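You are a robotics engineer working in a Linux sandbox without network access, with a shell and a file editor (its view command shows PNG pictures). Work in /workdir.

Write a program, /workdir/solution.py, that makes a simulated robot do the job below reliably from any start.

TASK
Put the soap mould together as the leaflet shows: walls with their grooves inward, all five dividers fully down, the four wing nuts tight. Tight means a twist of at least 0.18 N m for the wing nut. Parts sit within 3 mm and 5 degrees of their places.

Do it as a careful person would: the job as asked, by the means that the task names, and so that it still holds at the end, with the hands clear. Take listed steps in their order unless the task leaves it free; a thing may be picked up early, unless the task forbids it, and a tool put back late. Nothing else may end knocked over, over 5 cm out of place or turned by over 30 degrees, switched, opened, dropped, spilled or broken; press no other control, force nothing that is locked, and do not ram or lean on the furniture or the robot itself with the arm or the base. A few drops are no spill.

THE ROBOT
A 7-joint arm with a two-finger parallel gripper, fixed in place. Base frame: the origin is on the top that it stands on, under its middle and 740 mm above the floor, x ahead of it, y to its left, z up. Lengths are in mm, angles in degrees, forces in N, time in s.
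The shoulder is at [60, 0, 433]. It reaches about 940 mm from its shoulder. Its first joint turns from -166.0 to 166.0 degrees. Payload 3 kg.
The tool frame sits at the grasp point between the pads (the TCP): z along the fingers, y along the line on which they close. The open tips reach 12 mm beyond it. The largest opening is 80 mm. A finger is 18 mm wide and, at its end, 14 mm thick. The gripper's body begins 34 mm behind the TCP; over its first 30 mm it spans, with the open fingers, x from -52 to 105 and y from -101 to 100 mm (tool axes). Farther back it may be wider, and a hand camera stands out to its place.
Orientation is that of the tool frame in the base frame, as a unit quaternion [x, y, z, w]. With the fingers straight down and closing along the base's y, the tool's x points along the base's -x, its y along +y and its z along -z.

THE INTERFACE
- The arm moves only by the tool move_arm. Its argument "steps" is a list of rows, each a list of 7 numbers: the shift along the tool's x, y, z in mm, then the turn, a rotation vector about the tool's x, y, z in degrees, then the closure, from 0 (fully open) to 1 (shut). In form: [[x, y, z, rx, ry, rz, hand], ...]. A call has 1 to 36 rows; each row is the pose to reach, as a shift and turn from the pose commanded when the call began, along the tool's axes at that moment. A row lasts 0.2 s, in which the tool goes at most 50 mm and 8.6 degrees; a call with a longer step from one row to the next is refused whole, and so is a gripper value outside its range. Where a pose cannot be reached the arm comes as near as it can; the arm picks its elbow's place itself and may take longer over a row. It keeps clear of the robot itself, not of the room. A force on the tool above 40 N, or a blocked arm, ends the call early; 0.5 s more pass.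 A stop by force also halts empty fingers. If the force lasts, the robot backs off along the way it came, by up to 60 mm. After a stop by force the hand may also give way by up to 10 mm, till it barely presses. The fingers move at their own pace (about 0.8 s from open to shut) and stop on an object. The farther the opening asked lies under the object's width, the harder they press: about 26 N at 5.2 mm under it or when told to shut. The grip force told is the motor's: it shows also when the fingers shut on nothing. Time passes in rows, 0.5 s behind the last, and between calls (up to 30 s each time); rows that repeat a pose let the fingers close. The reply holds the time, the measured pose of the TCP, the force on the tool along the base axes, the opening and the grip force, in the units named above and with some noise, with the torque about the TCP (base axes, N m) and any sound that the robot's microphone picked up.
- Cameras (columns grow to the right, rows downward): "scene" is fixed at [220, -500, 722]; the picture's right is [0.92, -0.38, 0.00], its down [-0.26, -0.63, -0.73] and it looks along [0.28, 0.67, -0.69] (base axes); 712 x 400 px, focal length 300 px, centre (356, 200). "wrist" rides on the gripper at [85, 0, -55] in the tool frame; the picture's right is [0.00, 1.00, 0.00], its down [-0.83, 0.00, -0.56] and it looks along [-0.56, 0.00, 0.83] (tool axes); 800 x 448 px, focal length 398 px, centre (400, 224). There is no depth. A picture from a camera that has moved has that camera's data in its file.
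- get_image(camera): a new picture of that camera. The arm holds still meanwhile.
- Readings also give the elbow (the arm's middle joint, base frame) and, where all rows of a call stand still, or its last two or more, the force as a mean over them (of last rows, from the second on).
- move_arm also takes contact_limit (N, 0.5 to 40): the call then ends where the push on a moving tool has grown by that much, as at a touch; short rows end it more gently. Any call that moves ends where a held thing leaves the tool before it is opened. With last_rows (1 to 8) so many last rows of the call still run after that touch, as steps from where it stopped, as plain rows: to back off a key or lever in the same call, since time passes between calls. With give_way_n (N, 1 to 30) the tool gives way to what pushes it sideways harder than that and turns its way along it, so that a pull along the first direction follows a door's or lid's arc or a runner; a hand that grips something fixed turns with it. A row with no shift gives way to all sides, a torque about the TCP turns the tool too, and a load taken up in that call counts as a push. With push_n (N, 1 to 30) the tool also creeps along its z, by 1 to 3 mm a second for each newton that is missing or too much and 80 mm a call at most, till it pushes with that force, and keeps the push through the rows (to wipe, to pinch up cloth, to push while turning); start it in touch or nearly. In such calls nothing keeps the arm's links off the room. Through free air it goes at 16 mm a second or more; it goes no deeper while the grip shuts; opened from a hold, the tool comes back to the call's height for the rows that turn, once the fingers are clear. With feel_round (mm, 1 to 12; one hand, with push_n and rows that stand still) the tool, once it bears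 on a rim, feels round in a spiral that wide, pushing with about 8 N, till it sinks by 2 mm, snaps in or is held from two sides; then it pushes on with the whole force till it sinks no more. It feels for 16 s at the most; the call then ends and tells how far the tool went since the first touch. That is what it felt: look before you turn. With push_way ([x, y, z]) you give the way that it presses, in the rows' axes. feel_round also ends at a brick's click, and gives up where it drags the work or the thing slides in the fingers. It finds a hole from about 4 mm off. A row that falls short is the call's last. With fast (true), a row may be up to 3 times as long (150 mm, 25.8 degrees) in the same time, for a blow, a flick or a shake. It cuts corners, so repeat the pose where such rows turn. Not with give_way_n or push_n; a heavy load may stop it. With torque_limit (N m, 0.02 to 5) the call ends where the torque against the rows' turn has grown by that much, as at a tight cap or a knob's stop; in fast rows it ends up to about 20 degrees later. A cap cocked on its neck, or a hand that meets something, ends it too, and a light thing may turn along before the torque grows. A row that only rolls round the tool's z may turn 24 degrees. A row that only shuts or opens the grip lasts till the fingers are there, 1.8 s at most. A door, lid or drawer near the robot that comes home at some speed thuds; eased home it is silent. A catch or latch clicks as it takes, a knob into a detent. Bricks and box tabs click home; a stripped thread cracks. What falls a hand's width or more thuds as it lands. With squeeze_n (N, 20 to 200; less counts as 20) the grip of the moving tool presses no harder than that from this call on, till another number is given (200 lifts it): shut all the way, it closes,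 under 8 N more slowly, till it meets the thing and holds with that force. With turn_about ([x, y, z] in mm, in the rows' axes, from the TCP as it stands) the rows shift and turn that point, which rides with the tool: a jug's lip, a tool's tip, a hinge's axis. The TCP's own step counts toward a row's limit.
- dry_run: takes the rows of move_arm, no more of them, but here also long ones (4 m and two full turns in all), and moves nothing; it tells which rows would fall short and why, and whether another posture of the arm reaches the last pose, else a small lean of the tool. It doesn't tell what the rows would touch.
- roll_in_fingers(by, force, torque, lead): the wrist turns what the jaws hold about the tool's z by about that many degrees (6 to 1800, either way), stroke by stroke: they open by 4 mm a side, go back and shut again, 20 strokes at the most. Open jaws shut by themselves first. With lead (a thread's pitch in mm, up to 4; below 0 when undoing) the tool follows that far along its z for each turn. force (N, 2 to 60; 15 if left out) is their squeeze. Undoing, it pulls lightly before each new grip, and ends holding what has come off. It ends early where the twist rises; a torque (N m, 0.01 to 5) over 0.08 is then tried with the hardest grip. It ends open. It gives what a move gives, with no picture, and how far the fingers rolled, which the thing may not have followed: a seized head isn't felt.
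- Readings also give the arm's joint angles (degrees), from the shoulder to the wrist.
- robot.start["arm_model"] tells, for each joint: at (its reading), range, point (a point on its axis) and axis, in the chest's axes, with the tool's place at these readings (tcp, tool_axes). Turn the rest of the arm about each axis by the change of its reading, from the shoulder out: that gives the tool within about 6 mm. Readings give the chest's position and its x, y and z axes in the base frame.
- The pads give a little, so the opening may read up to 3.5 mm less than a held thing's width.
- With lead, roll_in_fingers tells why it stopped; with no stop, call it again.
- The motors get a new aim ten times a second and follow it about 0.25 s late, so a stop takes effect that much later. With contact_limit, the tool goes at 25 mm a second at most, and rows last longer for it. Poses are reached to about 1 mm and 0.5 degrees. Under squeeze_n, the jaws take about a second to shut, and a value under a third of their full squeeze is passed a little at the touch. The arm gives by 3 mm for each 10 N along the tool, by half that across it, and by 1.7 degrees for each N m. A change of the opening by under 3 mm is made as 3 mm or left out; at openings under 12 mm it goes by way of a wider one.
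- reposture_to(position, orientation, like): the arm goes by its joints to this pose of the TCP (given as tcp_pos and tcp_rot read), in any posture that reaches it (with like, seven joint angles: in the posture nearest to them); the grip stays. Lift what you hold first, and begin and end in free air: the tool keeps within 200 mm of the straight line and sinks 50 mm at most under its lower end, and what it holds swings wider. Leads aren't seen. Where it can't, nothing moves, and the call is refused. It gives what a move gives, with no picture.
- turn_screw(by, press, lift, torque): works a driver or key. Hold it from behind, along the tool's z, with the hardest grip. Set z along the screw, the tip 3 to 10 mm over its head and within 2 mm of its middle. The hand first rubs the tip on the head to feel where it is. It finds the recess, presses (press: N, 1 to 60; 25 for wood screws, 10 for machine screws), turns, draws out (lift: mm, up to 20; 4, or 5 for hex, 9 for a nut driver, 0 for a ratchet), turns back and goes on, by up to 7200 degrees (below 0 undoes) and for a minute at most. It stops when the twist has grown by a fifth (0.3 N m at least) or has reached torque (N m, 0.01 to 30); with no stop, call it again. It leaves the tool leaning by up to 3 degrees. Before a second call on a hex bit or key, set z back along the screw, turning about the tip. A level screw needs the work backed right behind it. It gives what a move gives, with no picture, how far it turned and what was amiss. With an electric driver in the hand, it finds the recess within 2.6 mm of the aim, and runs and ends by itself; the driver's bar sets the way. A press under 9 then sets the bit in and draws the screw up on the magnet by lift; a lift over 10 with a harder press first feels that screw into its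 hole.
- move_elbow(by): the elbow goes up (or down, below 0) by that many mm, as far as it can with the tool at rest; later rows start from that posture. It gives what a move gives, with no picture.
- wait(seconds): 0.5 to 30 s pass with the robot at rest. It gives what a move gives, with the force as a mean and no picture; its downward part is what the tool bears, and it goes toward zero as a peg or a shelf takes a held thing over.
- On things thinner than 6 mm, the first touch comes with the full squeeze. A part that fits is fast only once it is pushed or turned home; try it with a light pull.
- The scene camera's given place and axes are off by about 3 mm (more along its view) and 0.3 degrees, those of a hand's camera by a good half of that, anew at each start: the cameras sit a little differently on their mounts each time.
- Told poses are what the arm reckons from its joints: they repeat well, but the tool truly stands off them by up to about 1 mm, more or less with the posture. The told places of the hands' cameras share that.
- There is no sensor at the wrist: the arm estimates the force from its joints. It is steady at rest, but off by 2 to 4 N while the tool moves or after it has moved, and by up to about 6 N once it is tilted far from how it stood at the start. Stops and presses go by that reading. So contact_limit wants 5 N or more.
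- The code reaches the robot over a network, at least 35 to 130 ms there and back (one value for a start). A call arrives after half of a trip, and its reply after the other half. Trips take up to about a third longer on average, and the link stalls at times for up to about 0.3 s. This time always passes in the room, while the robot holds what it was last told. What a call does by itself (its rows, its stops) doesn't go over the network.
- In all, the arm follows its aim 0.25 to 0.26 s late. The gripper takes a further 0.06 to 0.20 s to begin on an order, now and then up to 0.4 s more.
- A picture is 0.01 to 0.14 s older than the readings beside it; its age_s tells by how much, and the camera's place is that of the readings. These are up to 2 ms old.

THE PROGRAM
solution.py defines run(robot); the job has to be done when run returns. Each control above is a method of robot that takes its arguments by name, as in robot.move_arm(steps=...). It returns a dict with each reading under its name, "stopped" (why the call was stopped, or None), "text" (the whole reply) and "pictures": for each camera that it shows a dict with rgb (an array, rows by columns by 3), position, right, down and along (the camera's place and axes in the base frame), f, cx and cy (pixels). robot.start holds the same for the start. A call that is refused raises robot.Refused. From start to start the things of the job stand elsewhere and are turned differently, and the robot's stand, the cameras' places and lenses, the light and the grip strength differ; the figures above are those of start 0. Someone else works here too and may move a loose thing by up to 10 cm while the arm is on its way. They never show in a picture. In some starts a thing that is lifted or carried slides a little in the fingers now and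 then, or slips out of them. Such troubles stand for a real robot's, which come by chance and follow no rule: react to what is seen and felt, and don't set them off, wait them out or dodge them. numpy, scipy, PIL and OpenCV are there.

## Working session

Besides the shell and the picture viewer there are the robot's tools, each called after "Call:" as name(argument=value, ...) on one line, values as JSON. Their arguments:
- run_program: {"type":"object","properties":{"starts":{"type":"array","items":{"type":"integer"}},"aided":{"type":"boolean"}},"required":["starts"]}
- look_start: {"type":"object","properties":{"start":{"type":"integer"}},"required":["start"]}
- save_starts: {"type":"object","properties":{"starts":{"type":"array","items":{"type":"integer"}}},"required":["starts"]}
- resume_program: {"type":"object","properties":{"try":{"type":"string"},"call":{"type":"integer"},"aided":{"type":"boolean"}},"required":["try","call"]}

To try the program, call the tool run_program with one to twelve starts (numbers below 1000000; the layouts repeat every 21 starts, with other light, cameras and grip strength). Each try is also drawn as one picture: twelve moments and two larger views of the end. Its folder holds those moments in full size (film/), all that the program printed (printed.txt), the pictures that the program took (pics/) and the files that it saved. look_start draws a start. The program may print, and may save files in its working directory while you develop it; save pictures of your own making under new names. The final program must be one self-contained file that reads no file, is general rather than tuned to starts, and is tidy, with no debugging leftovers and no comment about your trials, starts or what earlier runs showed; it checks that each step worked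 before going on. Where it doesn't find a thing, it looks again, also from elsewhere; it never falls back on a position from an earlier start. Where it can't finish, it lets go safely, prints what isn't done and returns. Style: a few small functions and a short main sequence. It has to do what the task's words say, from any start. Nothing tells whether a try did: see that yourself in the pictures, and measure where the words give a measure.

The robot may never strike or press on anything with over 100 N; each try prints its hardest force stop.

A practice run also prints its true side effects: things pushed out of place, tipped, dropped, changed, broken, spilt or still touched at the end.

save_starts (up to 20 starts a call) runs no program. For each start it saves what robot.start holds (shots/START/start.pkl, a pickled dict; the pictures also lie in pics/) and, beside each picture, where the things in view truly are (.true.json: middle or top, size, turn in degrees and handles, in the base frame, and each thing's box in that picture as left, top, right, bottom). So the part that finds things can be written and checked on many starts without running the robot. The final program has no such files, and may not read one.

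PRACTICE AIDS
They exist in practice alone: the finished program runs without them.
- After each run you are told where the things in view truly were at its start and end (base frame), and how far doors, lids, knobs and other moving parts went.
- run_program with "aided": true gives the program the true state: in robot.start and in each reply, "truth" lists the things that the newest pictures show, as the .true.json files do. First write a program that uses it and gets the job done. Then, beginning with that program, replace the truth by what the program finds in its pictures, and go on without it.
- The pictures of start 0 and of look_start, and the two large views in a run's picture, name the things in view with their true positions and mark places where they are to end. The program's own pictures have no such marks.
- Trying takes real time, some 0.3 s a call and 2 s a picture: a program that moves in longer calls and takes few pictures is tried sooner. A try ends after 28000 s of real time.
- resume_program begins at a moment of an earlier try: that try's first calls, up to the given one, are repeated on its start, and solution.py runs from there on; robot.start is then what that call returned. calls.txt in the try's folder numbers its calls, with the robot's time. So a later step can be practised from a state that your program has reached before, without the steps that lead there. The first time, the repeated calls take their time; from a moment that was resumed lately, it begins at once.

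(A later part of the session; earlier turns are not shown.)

```bash
cd /workdir && cat src/e_bench.py src/ee_survey.py src/ef_handle.py
```

```text
# ---------------------------------------------------------------- what stands where

def block(xs, ys, zs):
    """The edges and the solid of a box."""
    rim = [(xs[0], ys[0]), (xs[1], ys[0]), (xs[1], ys[1]), (xs[0], ys[1])]
    return prism(layer(rim, 2, zs[0]), layer(rim, 2, zs[1])), box(xs, ys, zs)


def blocks(*boxes, spacing=8.0):
    lines, solids = zip(*[block(*sides) for sides in boxes])
    return Shape(sum(lines, []), solids, spacing=spacing)


HAND = blocks(((-22, 22), (-101, 101), (-110, -34)), ((-52, -22), (-18, 18), (-80, -37)),
              ((72, 95), (-21, 21), (-82, -48)), ((22, 106), (-21, 21), (-90, -62)),
              ((-45, 45), (-45, 45), (-250, -100)), ((-30, 30), (-90, 0), (-150, -110)))
JAWS = {side: blocks(((-9, 9), (0, side * 14), (-12, 12)), ((-10, 10), (side * 8, side * 20), (-24, -12)),
                     ((-11, 11), (side * 8, side * 26), (-34, -24)), spacing=3) for side in (-1, 1)}
PLINTH = Thing(blocks(((-150, 152), (-140, 220), (0, 102)), ((-100, 135), (-95, 95), (100, 400)), spacing=12), np.eye(4))
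WRIST = blocks(((-65, 65),) * 3, spacing=15)
RACK = blocks(((-7, 7), (-9, 9), (0, 12)), spacing=4)
LEAFLET = blocks(((-290, 290), (-200, 0), (0, 320)), spacing=12)


class Kind:
    """A sort of part.

    entry: the height over the base where it enters; seats: its poses on the base; spots: where (x, z) to grip its faces;
    holds: for taking it when it has fallen, the axis to close along, the width there and the points to grip;
    rack: how far from its middle its rack holds it; ledge (dividers): how far off the middle the wall along it stands.
    """

    def __init__(self, name, shape, hue, thickness, entry, seats, spots, holds, rack=None, ledge=None):
        self.name, self.shape, self.hue, self.thickness, self.entry = name, shape, hue, thickness, entry
        self.seats, self.spots, self.rack, self.ledge = seats, spots, rack, ledge
        self.holds, self.is_wall = holds + [(1, thickness, [(x, 0, z) for x, z in spots])], ledge is None


KINDS = [
    Kind("long wall", LONG_WALL, 35, 18, STUD_HEIGHT, [turn(z=yaw) @ shift(y=-WALL_Y) for yaw in (0, 180)],
         [(x, z) for x in (0, 24, -24, 48, -48, 72, -72) for z in (35, 40)],
         [(2, WALL_HEIGHT, box(range(-108, 109, 24), (0,), (22.5,)))]),
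    Kind("end wall", END_WALL, 35, 8, WALL_HEIGHT, [turn(z=yaw) @ shift(y=-END_X) for yaw in (90, -90)],
         [(x, 37) for x in (0, 15, -15, 35, -35, 52, -52)],
         [(2, WALL_HEIGHT, box((0, 15, -15, 35, -35, 52, -52), (0,), (22.5,)))], 45),
    Kind("long divider", LONG_DIVIDER, 187, 3, WALL_HEIGHT, [shift(y=y) for y in (-LONG_Y, LONG_Y)],
         [(0, 37), (24, 50), (-24, 50), (68, 37), (-68, 37)],
         [(0, 28, box((24, -24), (0,), (53,))), (2, 61, box((24, -24), (0,), (30.5,))), (2, 44, box((72, -72), (0,), (22,)))],
         71, STUD_Y),
    Kind("cross divider", CROSS_DIVIDER, 358, 3, WALL_HEIGHT, [shift(x) @ turn(z=90) for x in (0, CROSS_X, -CROSS_X)],
         [(0, 50), (43, 37), (-43, 37)],
         [(0, 28, [(0, 0, 53)]), (2, 61, [(0, 0, 30.5)]), (2, 44, box((43, -43), (0,), (22,)))], 45, END_X + 1),
]


def distance(first, second):
    """About how far two things are apart."""
    relative = inv(second.pose) @ first.pose
    return min(second.shape.depth(carry(relative, np.vstack([first.shape.points, first.shape.corners]))).min(),
               first.shape.depth(carry(inv(relative), np.vstack([second.shape.points, second.shape.corners]))).min())


def near(first, second, margin):
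    """Do the things' bounding boxes come within margin of each other?"""
    (low, high), (other_low, other_high) = first.bounds, second.bounds
    return (low < other_high + margin).all() and (other_low < high + margin).all()


def overlap(first, second):
    return near(first, second, 0) and distance(first, second) < -1


def is_clear(thing, others, margin):
    return all(not near(thing, other, margin) or distance(thing, other) > margin for other in others)


class Held:
    """The shape in the fingers, and the tool's pose on it: as it was taken, and as last measured."""

    def __init__(self, shape, grip):
        self.shape, self.taken, self.grip = shape, grip, grip


class Bench:
    """The base, the parts on it and the loose ones."""

    def __init__(self, arm):
        self.arm, self.base, self.board, self.held = arm, None, None, None
        self.seated, self.loose, self.leaflet, self.racks = [], [], [], []
        self.muddled, self.trouble = True, None

    @property
    def mould(self):
        return [self.base] + [Thing(shape, self.base.pose @ pose) for shape, pose in self.seated]

    @property
    def things(self):
        return self.mould + self.loose

    @property
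    def nuts(self):
        return [thing for thing in self.loose if thing.shape is NUT]

    @property
    def cruise(self):
        """A height at which the tool passes over everything on the board."""
        return max([CRUISE] + [thing.bounds[1][2] + 90 for thing in self.loose if thing.bounds[1][2] > 100])

    def admits(self, *poses):
        """Can the tool go through these poses, with the wrist clear of everything at the last one?"""
        if not self.arm.reaches(*poses):
            return False
        joints = self.arm.chain.solve(poses[-1]) if tilt(poses[-1] @ DOWN) > 40 else None
        if joints is None:
            return tilt(poses[-1] @ DOWN) <= 40
        wrist = Thing(WRIST, shift(*self.arm.chain.forward(joints)[1][5]))
        return wrist.bounds[0][2] > 25 and is_clear(wrist, [*self.things, *self.leaflet, PLINTH], 10)

    def room(self, tool, opening, but=None, also=(), margin=15):
        """How far the hand stays from everything; its fingers may touch the thing given as but."""
        fingers = [Thing(JAWS[side], tool @ shift(y=side * opening / 2)) for side in (-1, 1)]
        hand = Thing(HAND, tool)
        least = min(margin, hand.bounds[0][2] - BOARD_TOP)
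        for piece, thing in itertools.product([hand] + fingers, [*self.things, *self.leaflet, *self.racks, *also, PLINTH]):
            if least > 0 and (piece is hand or thing is not but) and near(piece, thing, least):
                least = min(least, distance(piece, thing))
        return least

    def look_round(self, target, distance, count, but=None):
        """Pictures of target from different sides."""
        arm, views, others = self.arm, [], [thing for thing in self.things if thing is not but]
        poses = [arm.facing(target, distance, yaw, lean) for yaw in range(0, 360, 30) for lean in (5, 20, 35)]
        while poses and len(views) < count:
            def merit(pose):
                eye = (pose @ arm.mount)[:3, 3]
                apart = min([0.7 * distance] + [norm(eye - view.camera[:3, 3]) for view in views])
                return 300 * apart / distance - gap(arm.aim, pose) / 10 + eye[2] / distance * 100
            pose = poses.pop(int(np.argmax([merit(pose) for pose in poses])))
            line = np.linspace(target + (0, 0, 3), (pose @ arm.mount)[:3, 3], 60)
            hidden = any(thing.shape.depth(carry(inv(thing.pose), line)).min() < 2 for thing in others)
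            if (distance > 300 or not hidden) and self.room(pose, 80) > 12 and arm.reaches(lifted(pose, CRUISE), pose):
                arm.travel(pose, self.cruise)
                views.append(arm.look())
        if not views:
            raise Trouble("a place cannot be looked at")
        return views

    def free_seats(self, kind):
        taken = [pose[:2, 3] for shape, pose in self.seated if shape is kind.shape]
        return [seat for seat in kind.seats if all(norm(seat[:2, 3] - place) > 10 for place in taken)]

    def refit_mould(self, views, held=(), poses=None, slack=(2, 2, 0.5, 0.05, 0.05, 1)):
        """Fits the base with all that is seated on it, from each of the poses; returns the best support."""
        shape = Assembly([(BASE, np.eye(4))] + self.seated)
        guesses = [Thing(shape, pose) for pose in poses or [self.base.pose]]
        whole, score = ranked(guesses, views, slack, self.loose + list(held))[0]
        self.base.pose = whole.pose
        return score


class Assembly:
    """Shapes at poses, taken as one shape."""

    def __init__(self, members):
        self.members = members
        self.corners = np.vstack([carry(pose, shape.corners) for shape, pose in members])

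    def outline(self, eye):
        outlines = [(shape.outline(carry(inv(pose), eye)), pose) for shape, pose in self.members]
        return (np.vstack([carry(pose, points) for (points, _), pose in outlines]),
                np.vstack([tangents @ pose[:3, :3].T for (_, tangents), pose in outlines]))

    def hides(self, points, eye, skin=0.15):
        hidden = np.zeros(len(points), bool)
        for shape, pose in self.members:
            hidden[~hidden] = shape.hides(carry(inv(pose), points[~hidden]), carry(inv(pose), eye), skin)
        return hidden


# ---------------------------------------------------------------- looking over the bench

def base_poses(views, centre, radius, ahead, others=()):
    """Poses at which the pictures may show the base, with its x axis about along ahead, and their supports."""
    found = candidates(BASE, [shift(z=BOARD_TOP + BASE_HEIGHT)], None, views, centre, radius, 6, others,
                       slack=(8, 8, 0.3, 0.05, 0.05, 3))
    return [(base.pose @ turn(z=180 * (base.pose[:2, 0] @ ahead(base.middle[:2]) < 0)), score) for base, score in found]


def find_base(bench):
    """Finds the base from high over the table; the board under it and the leaflet behind it follow from that."""
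    arm = bench.arm
    arm.go(lifted(arm.pose, 400))
    side, views = bearing(arm.pose[:3, 3]), [arm.overlook()]
    eye = carry(shift(*SHOULDER) @ turn(z=side), (440, 0, 540))
    for yaw, lean in ((0, 0), (60, 25), (-60, 25), (0, 25)):
        if arm.reaches(arm.facing(eye, 0, side + yaw, lean)):
            arm.travel(arm.facing(eye, 0, side + yaw, lean), 380)
            views.append(arm.look())
        pose, score = base_poses(views, np.array([400.0, 0.0]), 600, lambda place: place - SHOULDER)[0]
        log("base", score, as_row(pose))
        if score > 0.45:
            bench.base, bench.board = Thing(BASE, pose), pose @ shift(z=-BASE_HEIGHT)
            bench.leaflet = [Thing(LEAFLET, bench.board @ shift(0, -148, -BOARD_TOP) @ turn(x=29.5))]
            return
    raise Trouble("the base of the mould is not to be seen")


def follow_base(bench, views, held=()):
    """Finds the base anew near where it was."""
    ahead = bench.base.pose[:2, 0]
    poses = [pose for pose, _ in base_poses(views, bench.base.middle, 130, lambda _: ahead, bench.loose + list(held))]
    score = bench.refit_mould(views, held, poses + [bench.base.pose])
    log("follow", score, as_row(bench.base.pose))
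    if score < 0.35:
        raise Trouble("the base of the mould is not where it was")


def overview(bench):
    """Pictures of the whole board from high up, and of its middle from closer by."""
    arm, views = bench.arm, []
    high = [(x, y, 480, 0, lean) for x, y, lean in ((-220, 0, 0), (-60, 110, 0), (130, 0, 10), (300, 90, 25))]
    close = [(150, 120, 270, 0, 20), (60, 100, 270, 180, 15), (20, 120, 270, 90, 0),
             (-120, 120, 270, 90, 25), (-60, 90, 270, -60, 10)]
    for x, y, away, yaw, lean in high + close:
        pose = arm.facing(carry(bench.board, (x, y, BASE_HEIGHT)), away, heading(bench.board) + yaw, lean)
        if arm.reaches(pose) and bench.room(pose, 80) > 10:
            arm.travel(pose, max(380 if away > 300 else 190, bench.cruise))
            views.append(arm.look())
    return views


def find_parts(bench, kind, views):
    """Adds the loose parts of this kind to the bench, standing or lying."""
    wanted, found, chosen = len(bench.free_seats(kind)), [], []
    standing, lying = [shift(z=BOARD_TOP)], [resting(kind.shape, turn(x=angle)) for angle in (90, -90)]
    for rests in (standing, lying):
        if sum(score > 0.52 for _, score in chosen) == wanted:
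            break
        found += candidates(kind.shape, rests, kind.hue, views, bench.board[:3, 3], 500, 3 * wanted + 2,
                            bench.things, flips=(0, 180) if kind.is_wall else (0,))
        chosen = []
        for part, score in sorted(found, key=lambda pair: -pair[1]):
            others = bench.things + [other for other, _ in chosen]
            if len(chosen) < wanted and score > 0.4 and not any(overlap(part, other) for other in others):
                chosen.append((part, score))
    log("found", kind.name, [(round(score, 2), round(tilt(part.pose)), *carry(inv(bench.board), part.middle).round().tolist()) for part, score in chosen])
    bench.loose += [part for part, _ in chosen]


def find_nuts(bench, views):
    wanted = len(STUDS) - sum(shape is NUT for shape, _ in bench.seated)
    for spot, _ in specks(views, carry(bench.board, (0, 80, 0)), 460, BOARD_TOP + 5, bench.things + bench.leaflet, 10):
        if len(bench.nuts) < wanted:
            nut, score = fit_nut(spot, views, bench.things)
            log("speck", score, carry(inv(bench.board), spot), nut and tilt(nut.pose))
            if score > 0.33 and not any(overlap(nut, other) for other in bench.things):
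                bench.loose.append(nut)


def survey(bench):
    """Finds out afresh where everything is, and how the camera sits on the hand."""
    bench.arm.jaws(80)
    if bench.base is None:
        find_base(bench)
    views, bench.loose = overview(bench), []
    follow_base(bench, views)
    calibrate(views, [bench.base], [(5, 5, 0.3, 0.05, 0.05, 2)])
    for kind in KINDS:
        find_parts(bench, kind, views)
    parts = [part for part in bench.things[1:] if part.shape is not NUT]
    slacks = [(3, 3, 2, 0.05, 0.05, 1)] + [(2, 2, 2, 1, 0.5, 1)] * len(parts)
    bench.arm.mount = calibrate(views, [bench.base] + parts, slacks, by_fingers=True)
    rise = shift(z=BOARD_TOP + BASE_HEIGHT - bench.base.pose[2, 3])
    for thing in [bench.base] + parts:
        thing.pose = rise @ thing.pose
    bench.racks = bench.racks or [Thing(RACK, part.pose @ shift(side * kind.rack)) for kind in KINDS for side in (-1, 1)
                                  for part in parts if part.shape is kind.shape and kind.rack and tilt(part.pose) < 10]
    log("mount", as_row(inv(bench.arm.told_mount) @ bench.arm.mount), as_row(bench.base.pose))
    find_nuts(bench, views)


# ---------------------------------------------------------------- picking up and setting down

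def tip_depth(tool):
    """How far the fingertips reach under the TCP."""
    return 12 * abs(tool[2, 2]) + 9 * abs(tool[2, 0])


def ground_under(thing):
    """The height of the table, the board, the base or the walls, whichever the thing rests on."""
    levels = np.cumsum([0, BOARD_TOP, BASE_HEIGHT, WALL_HEIGHT])
    return levels[max((levels < thing.bounds[0][2] + 4).sum() - 1, 0)]


def pinching(point, ground, rotation):
    """The tool's pose, so turned, with its fingertips just off the ground and point well on its pads."""
    tool = shift(point[0], point[1], ground + 0.8 + tip_depth(rotation)) @ rotation
    offsets = np.arange(-12, 12.1, 0.5)[:, None] * unit(rotation[:3, 0] * (1, 1, 0))
    inside = carry(inv(tool), point - offsets)
    return shift(*offsets[np.argmax(np.minimum(9 - abs(inside[:, 0]), 12 - inside[:, 2]) - 0.1 * abs(inside[:, 0]))]) @ tool


def can_go(bench, tool, opening, but=None, also=()):
    """Can the tool come down to that pose without touching anything?"""
    return (bench.arm.chain.may_reach(tool) and bench.room(tool, opening, but, also, 2) > 1.5
            and bench.admits(shift(z=115) @ tool, tool))


def touch_down(arm, goal, gap=0.7):
    """Lowers the tool onto what lies near goal's height, and lifts it off by gap."""
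    arm.go(shift(z=12) @ goal, contact_limit=8)
    arm.line(shift(z=-4) @ goal, step=3, contact_limit=5)
    height = arm.pose[2, 3] - goal[2, 3] + gap
    for attempt in range(5):
        arm.checked(arm.follow([shift(z=height + 2 + attempt / 3) @ goal, shift(z=height) @ goal]))
        if abs(arm.pose[2, 3] - goal[2, 3] - height) < 0.4:
            break
    log("touch", height, as_row(inv(goal) @ arm.pose))


def pinch(bench, thing, tool, opening, on_ground):
    """Takes the thing up with the tool at that pose, after a last look at it."""
    arm, before = bench.arm, thing.pose
    arm.jaws(opening)
    arm.travel(shift(z=115) @ tool, bench.cruise)
    arm.go(shift(z=45) @ tool)
    view = arm.look()
    score = fit(thing, [view], (1.5, 1.5, 1.5, 1, 1, 1), bench.things)
    point = carry(tool, (0, 0, 8))
    moved, sight = carry(thing.pose @ inv(before), point) - point, unit(point - view.camera[:3, 3])
    log("again", score, moved, view=view, things=[thing])
    if score < 0.33:
        raise Trouble("a part is not where it was")
    thing.pose = shift(*-sight * (moved @ sight)) @ thing.pose
    tool = shift(*(moved - sight * (moved @ sight))[:2]) @ tool
    if on_ground:
        touch_down(arm, tool)
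    else:
        arm.go(tool, contact_limit=8)
    arm.jaws(0)
    log("pinched", arm.opening, arm.reply["grip_force"])
    if arm.opening < 1:
        raise Trouble("the fingers missed a part")
    bench.loose.remove(thing)
    bench.held = Held(thing.shape, inv(thing.pose) @ arm.pose)
    arm.go(shift(z=20) @ tool, step=5)


def set_down(bench, pose):
    """Lowers the held thing to that pose and lets go; it is loose again."""
    arm, held = bench.arm, bench.held
    tool = pose @ held.grip
    arm.go(shift(z=12) @ tool, contact_limit=8)
    arm.line(tool if held.shape is NUT else shift(z=-3) @ tool, step=2, contact_limit=5)
    log("lowered", as_row(inv(tool) @ arm.pose), arm.force)
    if arm.opening < 1:
        raise Trouble("a part has slipped out of the fingers")
    arm.jaws(arm.opening + (7 if abs(held.grip[0, 1]) > 0.9 and held.shape is not NUT else 16))
    bench.held = None
    bench.loose.append(Thing(held.shape, pose))
    back = tool @ shift(z=-40)
    arm.go(back, lifted(back, max(tool[2, 3] + 115, bench.cruise)))
    return bench.loose[-1]
```

```bash
cd /workdir && cat src/f_parts.py src/ff_fallen.py src/h_main.py
```

```text
# ---------------------------------------------------------------- walls and dividers

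class Grasp:
    """A way to take a part by its faces: the tool's pose on it, and how far closing the jaws tips the part over."""

    def __init__(self, kind, spot, flip, pitch, tip):
        self.grip = shift(spot[0], 0, spot[1]) @ turn(z=flip) @ DOWN @ turn(y=pitch)
        edge = shift(y=-np.sign(tip) * kind.thickness / 2)
        self.tipped = edge @ turn(x=tip) @ inv(edge)
        self.opening = kind.thickness + 16 + 1.2 * abs(tip)
        self.cost = abs(spot[0]) / 20 + abs(pitch) / 8 + abs(tip) / 5 + kind.spots.index(spot) / 50
        self.slant = 0

    def way(self, part):
        """The tool's poses from off the part's top to the part."""
        return [part.pose @ offset @ self.tipped @ self.grip for offset in (shift(self.slant, 0, 110), shift(z=18), shift())]


def on_end(part):
    return abs(part.pose[2, 0]) > 0.95


def plan_grasp(bench, kind, part, quick=False):
    """The simplest grasp, and a seat for it, that the arm reaches with room to spare; or None."""
    if tilt(part.pose) > 25 and not on_end(part):
        return None
    tips = np.arange(-28, 29, 4) if kind.shape is LONG_WALL and not (quick or on_end(part)) else (0,)
    pitches = (-18, 0, 18) if quick else range(-30, 31, 6)
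    grasps = [Grasp(kind, *how) for how in itertools.product(kind.spots[:5 if quick else None], (0, 180), pitches, tips)]
    seats = [seat @ turn(z=yaw) for yaw in ((0,) if kind.is_wall else (0, 180)) for seat in bench.free_seats(kind)]
    least, best = np.inf, None
    for grasp in sorted(grasps, key=lambda grasp: grasp.cost):
        if grasp.cost >= least:
            break
        tool = grasp.way(part)[-1]
        if not bench.arm.chain.may_reach(tool):
            continue
        room = bench.room(tool, grasp.opening, part)
        cost = grasp.cost + max(8 - room, 0) / 2
        if room < 1.5 or cost >= least:
            continue
        outward = np.sign(part.pose[:2, 0] @ (tool[:2, 3] - SHOULDER))
        for grasp.slant in outward * np.array([0] if on_end(part) else [0, 30, 55, 75]):
            way = grasp.way(part)
            if bench.admits(*way) and (not on_end(part) or bench.admits(shift(z=210) @ way[0], way[0])):
                places = [(seat, bench.base.pose @ seat @ grasp.grip) for seat in seats]
                seat = next((seat for seat, place in places if bench.room(place, kind.thickness + 12) > 3
                             and bench.arm.reaches(shift(z=80) @ place, place)), None)
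                least, best = (least, best) if seat is None else (cost, (grasp, seat))
                break
    return best


def take(bench, kind, part, grasp):
    """Grips the part and lifts it."""
    arm = bench.arm
    arm.jaws(grasp.opening)
    arm.travel(grasp.way(part)[0], bench.cruise)
    view, old = arm.look(), part.pose
    slack = (1, 3, 3, 1.5, 0.5, 0.5) if on_end(part) else (3, 3, 0.5, 0.3, 0.3, 1.5)
    score = fit(part, [view], slack, bench.things)
    log("pregrasp", kind.name, score, as_row(inv(old) @ part.pose), view=view, things=[part])
    if score < 0.42:
        raise Trouble(f"the {kind.name} is not where it was")
    way = grasp.way(part)
    arm.go(way[0])
    arm.go(*way[1:], contact_limit=10)
    arm.jaws(0)
    log("closed", arm.opening, arm.reply["grip_force"], arm.force, as_row(inv(way[2]) @ arm.pose))
    if not max(kind.thickness - 3.5, 1) < arm.opening < kind.thickness + 2:
        raise Trouble(f"the fingers missed the {kind.name}")
    bench.loose.remove(part)
    bench.held = Held(kind.shape, grasp.grip)
    way = [shift(z=height) @ way[2] for height in (110, 18)] if on_end(part) else way
    arm.checked(arm.follow(straight(arm.aim, way[1], 6) + straight(way[1], way[0], 30)))


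def in_fingers(view, held, pitches):
    """The held part as the picture shows it, its support, and whether it has slid since it was taken."""
    part = Thing(held.shape, view.tool @ inv(held.taken))
    fit(part, [view], (0, 0.5, 0, 0.3, 0, 0.5), reaches=(5, 4, 3, 2))
    grip, marks = inv(part.pose) @ view.tool, Thing(held.shape.marks, part.pose)
    score = fit(marks, [view], (0.4, 0, 0.4, 0, 0.3, 0), reaches=(5, 4, 3, 2, 2))
    guesses = [Thing(marks.shape, shift(z=-drop) @ view.tool @ turn(y=pitch) @ inv(grip))
               for drop in (-3, 0, 3, 6, 9, 12) for pitch in pitches]
    slid, slid_score = ranked(guesses, [view], (1, 0, 2, 0, 2, 0), reaches=(8, 5, 3, 2, 2))[0]
    has_slid = slid_score > score + 0.12 and gap(slid.pose @ grip, view.tool) > 3
    part.pose = slid.pose if has_slid else marks.pose
    log("marks", score, as_row(inv(view.tool) @ marks.pose @ grip)[[0, 2, 4]], slid_score - score, as_row(inv(view.tool) @ slid.pose @ grip)[[0, 2, 4]])
    return part, fit(part, [view], (0, 0.3, 0, 0.2, 0, 0.3), reaches=(3, 2, 2)), has_slid


def see_held(bench, pitches=(0, -4, 4, -8, 8)):
    """Measures how the part sits in the fingers; returns the picture and the part in it."""
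    arm, held = bench.arm, bench.held
    if arm.opening < 1:
        raise Trouble("a part has slipped out of the fingers")
    view = arm.look()
    part, score, has_slid = in_fingers(view, held, pitches)
    log("held", score, as_row(inv(view.tool) @ part.pose @ held.taken), has_slid, view=view, things=[part])
    if score < 0.35:
        raise Trouble("a part is not to be seen in the fingers")
    held.grip = inv(part.pose) @ view.tool
    held.taken = held.grip if has_slid else held.taken
    return view, part


def hover(bench, seat, height, see):
    """Brings the held thing over its seat and measures both; looks from higher up if the base has moved."""
    arm = bench.arm
    for _ in range(6):
        goal = bench.base.pose @ shift(z=height) @ seat @ bench.held.grip
        if gap(arm.aim, goal) > 70:
            arm.travel(shift(z=82 - height) @ goal, max(arm.aim[2, 3], bench.cruise))
        else:
            arm.go(lifted(goal, arm.aim[2, 3]), goal, contact_limit=10)
        old = bench.base.pose
        view, thing = see(bench)
        score = bench.refit_mould([view], [thing])
        log("mould", score, as_row(inv(old) @ bench.base.pose), view=view, things=bench.mould + [thing])
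        if score < 0.36:
            bench.base.pose, views = old, []
            for yaw in (0, 180, 90):
                pose = arm.facing(bench.base.middle, 340, heading(bench.board) + yaw, 34)
                if arm.reaches(pose):
                    arm.travel(pose, 220)
                    views.append(arm.look())
            follow_base(bench, views)
        elif gap(arm.aim, bench.base.pose @ shift(z=height) @ seat @ bench.held.grip) < 8:
            return
    raise Trouble("a part could not be brought over its place")


def level(bench, kind, seat):
    """Presses the held divider on the top of a wall, so that it sits straight in the fingers again."""
    arm, held = bench.arm, bench.held
    ledge = bench.base.pose @ shift(z=WALL_HEIGHT) @ turn(z=heading(seat)) @ shift(y=kind.ledge)
    tool = ledge @ held.taken
    arm.go(lifted(arm.aim, tool[2, 3] + 35))
    arm.go(shift(z=35) @ tool)
    arm.line(shift(z=-15) @ tool, step=3, contact_limit=12)
    log("levelled", as_row(inv(tool) @ arm.pose), arm.force)
    held.taken = held.grip = shift(z=arm.pose[2, 3] - tool[2, 3]) @ held.taken
    arm.go(shift(z=25) @ tool)


def blocked_end(bench, seat):
    """Which end of the held divider has stayed up: 1 or -1 along the seat's x, or 0 if it is level."""
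    view, held = bench.arm.look(), bench.held
    guesses = [Thing(held.shape, view.tool @ turn(y=pitch) @ inv(held.grip)) for pitch in range(-21, 22, 7)]
    part, score = ranked(guesses, [view], (1, 0.5, 3, 0.3, 3, 0.5), bench.mould, (8, 5, 3, 2, 2))[0]
    slope = (inv(bench.base.pose @ seat) @ part.pose)[2, 0]
    log("blocked", score, np.degrees(slope), view=view, things=[part])
    return np.sign(slope) * (abs(slope) > 0.09)


def insert(bench, kind, seat):
    """Lowers the held part into its seat and lets go of it."""
    arm, aside = bench.arm, 0.0
    for attempt in range(10):
        hover(bench, seat, kind.entry + 8, see_held)
        goal = bench.base.pose @ seat @ shift(aside) @ spiral(attempt) @ bench.held.grip
        arm.settle(shift(z=kind.entry + 4) @ goal, kind.shape.corners[:, 0].max())
        heights = [*np.arange(kind.entry + 2, kind.entry - 7, -2), 25, 6, 4, 2, 0, -1.5, -3]
        stopped = arm.follow([shift(z=height) @ goal for height in heights], contact_limit=10 + attempt)
        log("down", attempt, stopped, as_row(inv(goal) @ arm.pose), arm.force)
        if arm.opening < 1:
            break
        if 3 < arm.pose[2, 3] - goal[2, 3] < kind.entry - 10:
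            end = 0 if kind.is_wall else blocked_end(bench, seat)
            aside -= 1.5 * end
            if not end:
                stopped = arm.line(shift(z=-10) @ goal, step=1.5, contact_limit=27)
                log("pushed", stopped, as_row(inv(goal) @ arm.pose), arm.force)
        if arm.pose[2, 3] - goal[2, 3] < 4:
            arm.jaws(kind.thickness + 12)
            bench.held = None
            return arm.go(shift(z=80) @ goal)
        if not kind.is_wall:
            level(bench, kind, seat)
    raise Trouble(f"the {kind.name} does not go in")


def check_seated(bench, kind, seat):
    view = bench.arm.look()
    bench.refit_mould([view])
    guesses = [Thing(kind.shape, bench.base.pose @ seat @ shift(z=height)) for height in (0, 5, 10)]
    part, score = ranked(guesses, [view], (0.7, 0.7, 4, 0.5, 3, 0.3), bench.mould)[0]
    ends = carry(inv(bench.base.pose) @ part.pose, [(x, 0, 0) for x in kind.shape.corners[:, 0]])
    log("seated", score, as_row(inv(bench.base.pose @ seat) @ part.pose), ends[:, 2].max(), view=view, things=bench.mould + [part])
    if score < 0.4 or ends[:, 2].max() > 4.5:
        raise Trouble(f"the {kind.name} is not down in its place")
    bench.seated.append((kind.shape, seat))


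# ---------------------------------------------------------------- fallen walls and dividers

def rests_for(kind, grip):
    """The ways in which a part so held can be set down, each with a cost: upright, on its end or flat."""
    ways = [(0, 75, turn()), (130, 45, turn(x=90)), (130, 45, turn(x=-90))]
    ways += [(30, 91, turn(y=angle)) for angle in (90, -90) if kind.is_wall]
    leans = [tilt(rest @ grip @ DOWN) for _, _, rest in ways]
    return sorted([(cost + lean, rest) for (cost, most, rest), lean in zip(ways, leans)
                   if lean < most and abs((rest @ grip)[2, 1]) < 0.5], key=lambda pair: pair[0])


def part_pinches(kind, part):
    """Ways to take a part by two opposite sides, the best first: the tool's pose, its opening and the hold."""
    ways = []
    for (axis, width, points), side, lean in itertools.product(kind.holds, (1, -1), range(-45, 46, 5)):
        across = side * part.pose[:3, axis]
        yaw, slope = np.degrees([np.arctan2(-across[0], across[1]), np.arcsin(across[2])])
        rests = rests_for(kind, inv(part.pose) @ turn(z=yaw) @ turn(x=slope) @ DOWN @ turn(y=lean))
        slants = list(itertools.product((0, 12, -12, 24, -24), (0, 8, -8, 16, -16))) if axis else [(0, 0)]
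        for point, (skew, roll) in itertools.product(points, slants) if rests and abs(slope) < 35 else ():
            cost = rests[0][0] + abs(skew) + 1.5 * abs(roll) + abs(point[0]) / 6 - rests[0][1][2, 0] * point[0] / 8
            ways.append((cost, (axis, width, point), yaw + skew, slope + roll, lean, skew, roll))
    for _, (axis, width, point), yaw, slope, lean, skew, roll in sorted(ways, key=lambda way: way[0]):
        rotation, place = turn(z=yaw) @ turn(x=slope) @ DOWN @ turn(y=lean), carry(part.pose, point)
        opening = min(width + (12 if axis else 6) + 0.55 * abs(skew), 80)
        ground = max(ground_under(part) + (opening / 2 + 14) * abs(rotation[2, 1]), place[2] - 8)
        bite = place[2] + kind.thickness / 2 - ground - 0.8 - width / 2 * abs(np.sin(np.radians(roll)))
        if bite > min(kind.thickness / 2, 4) - 0.3:
            yield pinching(place, ground, rotation), opening, (axis, width, point)


def look_at_part(bench, kind, part):
    """Measures a fallen part from close by."""
    others = [thing for thing in bench.things if thing is not part]
    views = bench.look_round(part.middle, 260, 3, part)
    middle = shift(*kind.shape.middle)
    turns = [turn(x=roll) @ turn(z=flip) for roll in (0, 15, -15, 180) for flip in ((0, 180) if kind.is_wall else (0,))]
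    guesses = [Thing(kind.shape, part.pose @ middle @ turned @ inv(middle)) for turned in turns]
    found, score = ranked(guesses, views, (5, 5, 5, 10, 4, 4), others, (12, 8, 6, 4, 3, 2, 1.5, 1.5))[0]
    for view in views: log("fallen", kind.name, score, as_row(inv(part.pose) @ found.pose), tilt(found.pose), view=view, things=[found])
    if score < 0.42:
        raise Trouble(f"the {kind.name} is not where it was")
    part.pose = found.pose


def square_up(held, axis, point):
    """Closing jaws turn the held part until its axis lies along theirs, and centre it."""
    pose = inv(held.grip)
    pose = turn(*np.degrees(np.cross(pose[:3, axis], (0, np.sign(pose[1, axis]), 0)))) @ pose
    held.grip = inv(shift(y=-carry(pose, point)[1]) @ pose)


def see_pinched(bench):
    """Measures a held part that may have swung about the pads."""
    view, held = bench.arm.look(), bench.held
    guesses = [Thing(held.shape, view.tool @ shift(z=8) @ turn(y=pitch) @ shift(z=-8) @ inv(held.grip))
               for pitch in (0, 5, -5, 12, -12, 20, -20, 30, -30, 42, -42, 55, -55)]
    part, score = ranked(guesses, [view], (3, 1, 3, 3, 5, 4), reaches=(14, 10, 6, 4, 3, 2, 2))[0]
    log("swung", score, as_row(inv(view.tool) @ part.pose @ held.grip), view=view, things=[part])
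    if bench.arm.opening < 1 or score < 0.35:
        raise Trouble("a part has slipped in the fingers")
    held.grip = inv(part.pose) @ view.tool


def may_be_taken(bench, kind, part):
    if tilt(part.pose) < 25 or on_end(part):
        return plan_grasp(bench, kind, part, quick=True) is not None
    return any(can_go(bench, tool, opening, part) for tool, opening, _ in itertools.islice(part_pinches(kind, part), 20))


def resting_place(bench, kind):
    """A pose for the held part on a free spot of the board, from which it can be taken again."""
    grip, hand = bench.held.grip, bench.arm.pose[:2, 3]
    spots = [bench.board @ shift(x, y) for x, y in itertools.product(range(-330, 331, 30), range(-60, 191, 25))]
    spots.sort(key=lambda spot: norm(spot[:2, 3] - hand) / 3 + abs(norm(spot[:2, 3] - SHOULDER) - 550)
               + abs((inv(bench.board) @ spot)[1, 3] - 100))
    for choosy, (_, rest) in itertools.product((True, False), rests_for(kind, grip)):
        for spot, yaw in itertools.product(spots, range(0, 360, 30)):
            part = Thing(kind.shape, spot @ turn(z=yaw) @ resting(kind.shape, rest, 0))
            corners = carry(inv(bench.board) @ part.pose, kind.shape.corners)[:, :2]
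            if ((abs(corners - (0, 55)) < (355, 155)).all() and is_clear(part, bench.things + bench.racks, 16)
                    and can_go(bench, part.pose @ grip, bench.arm.opening + 16)
                    and (not choosy or may_be_taken(bench, kind, part))):
                return part.pose
    raise Trouble(f"there is no free spot for the {kind.name}")


def put_aside(bench, kind):
    """Sets the held part down on the board, as near to upright as the hand allows."""
    arm, pose = bench.arm, None
    for _ in range(4):
        see_pinched(bench)
        if pose is None or not can_go(bench, pose @ bench.held.grip, arm.opening + 16):
            pose = resting_place(bench, kind)
            log("place", carry(inv(bench.board) @ pose, kind.shape.middle), pose[2, :3], tilt(pose @ bench.held.grip @ DOWN))
        above = shift(z=100) @ pose @ bench.held.grip
        if gap(arm.aim, above) < 15:
            break
        arm.travel(above, max(above[2, 3], bench.cruise))
    return set_down(bench, pose)


def turn_over(bench, kind, part):
    """Takes up a part that cannot be gripped from its top, and sets it down a step nearer to that."""
    look_at_part(bench, kind, part)
    for tool, opening, (axis, width, point) in part_pinches(kind, part):
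        if can_go(bench, tool, opening, part):
            log("hold", axis, point, opening, tilt(tool @ DOWN), as_row(inv(part.pose) @ tool))
            pinch(bench, part, tool, opening, True)
            square_up(bench.held, axis, point)
            bench.arm.go(shift(z=100) @ tool, step=20)
            return put_aside(bench, kind)
    return None


def place(bench, kind):
    """Puts one part of this kind in its place."""
    for _ in range(4):
        parts = sorted((part for part in bench.loose if part.shape is kind.shape),
                       key=lambda part: (not on_end(part), norm(part.middle - bench.base.middle)))
        for part in parts:
            plan = plan_grasp(bench, kind, part)
            if plan:
                take(bench, kind, part, plan[0])
                insert(bench, kind, plan[1])
                return check_seated(bench, kind, plan[1])
        if not any(turn_over(bench, kind, part) for part in parts):
            break
    raise Trouble(f"a {kind.name} is missing or cannot be gripped")


# ---------------------------------------------------------------- the job

def put_away(bench):
    """Sets down what the hand still holds."""
    arm, held = bench.arm, bench.held
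    arm.line(lifted(arm.pose, 170))
    if held.shape is NUT:
        pose = lying_place(bench, Thing(NUT, arm.pose @ inv(held.grip)), False)
        arm.travel(shift(z=115) @ pose @ held.grip)
        set_down(bench, pose)
    else:
        put_aside(bench, next(kind for kind in KINDS if kind.shape is held.shape))


def let_go(bench):
    """Frees the hand and lifts it clear; a thing for which no free spot is found is lowered till it rests."""
    arm = bench.arm
    if bench.held and arm.opening > 1:
        log("STILL HELD")
        try:
            put_away(bench)
        except Trouble:
            arm.line(shift(z=BOARD_TOP - arm.pose[2, 3]) @ arm.pose, step=5, contact_limit=8)
    bench.held = None
    arm.jaws(max(arm.opening + 12, 80 * (1 - arm.closure)))
    arm.line(lifted(arm.pose, bench.cruise + 55))


def persist(bench, step, *arguments):
    """Does a step; after a mishap it looks over the bench and begins the step anew. Returns whether it worked."""
    for attempt in range(6):
        try:
            if bench.muddled:
                let_go(bench)
                survey(bench)
                bench.muddled = False
            step(bench, *arguments)
            return True
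        except (Trouble, bench.arm.robot.Refused) as trouble:
            log("TROUBLE", step.__name__, trouble, bench.arm.reply["time"], bench.arm.pose[:3, 3], bench.arm.opening)
            bench.muddled, bench.trouble = True, trouble
    return False


def assemble(bench):
    """Takes the leaflet's steps in their order; returns what is left undone."""
    persist(bench, stand_nuts)
    for index, kind in enumerate(KINDS):
        while bench.free_seats(kind):
            if not persist(bench, place, kind):
                return [f"the {kind.name}s" for kind in KINDS[index:]] + ["the wing nuts"]
    loose = sum(not persist(bench, fasten, stud) for stud in (STUDS[0], STUDS[3], STUDS[1], STUDS[2]))
    return [f"{loose} of the wing nuts"] if loose else []


def run(robot):
    bench = Bench(Arm(robot))
    undone = assemble(bench)
    try:
        let_go(bench)
    except (Trouble, robot.Refused) as trouble:
        print(f"The hand is not clear: {trouble}.")
    print(f"Not done: {', '.join(undone)} ({bench.trouble})." if undone else "The mould is together.")
```

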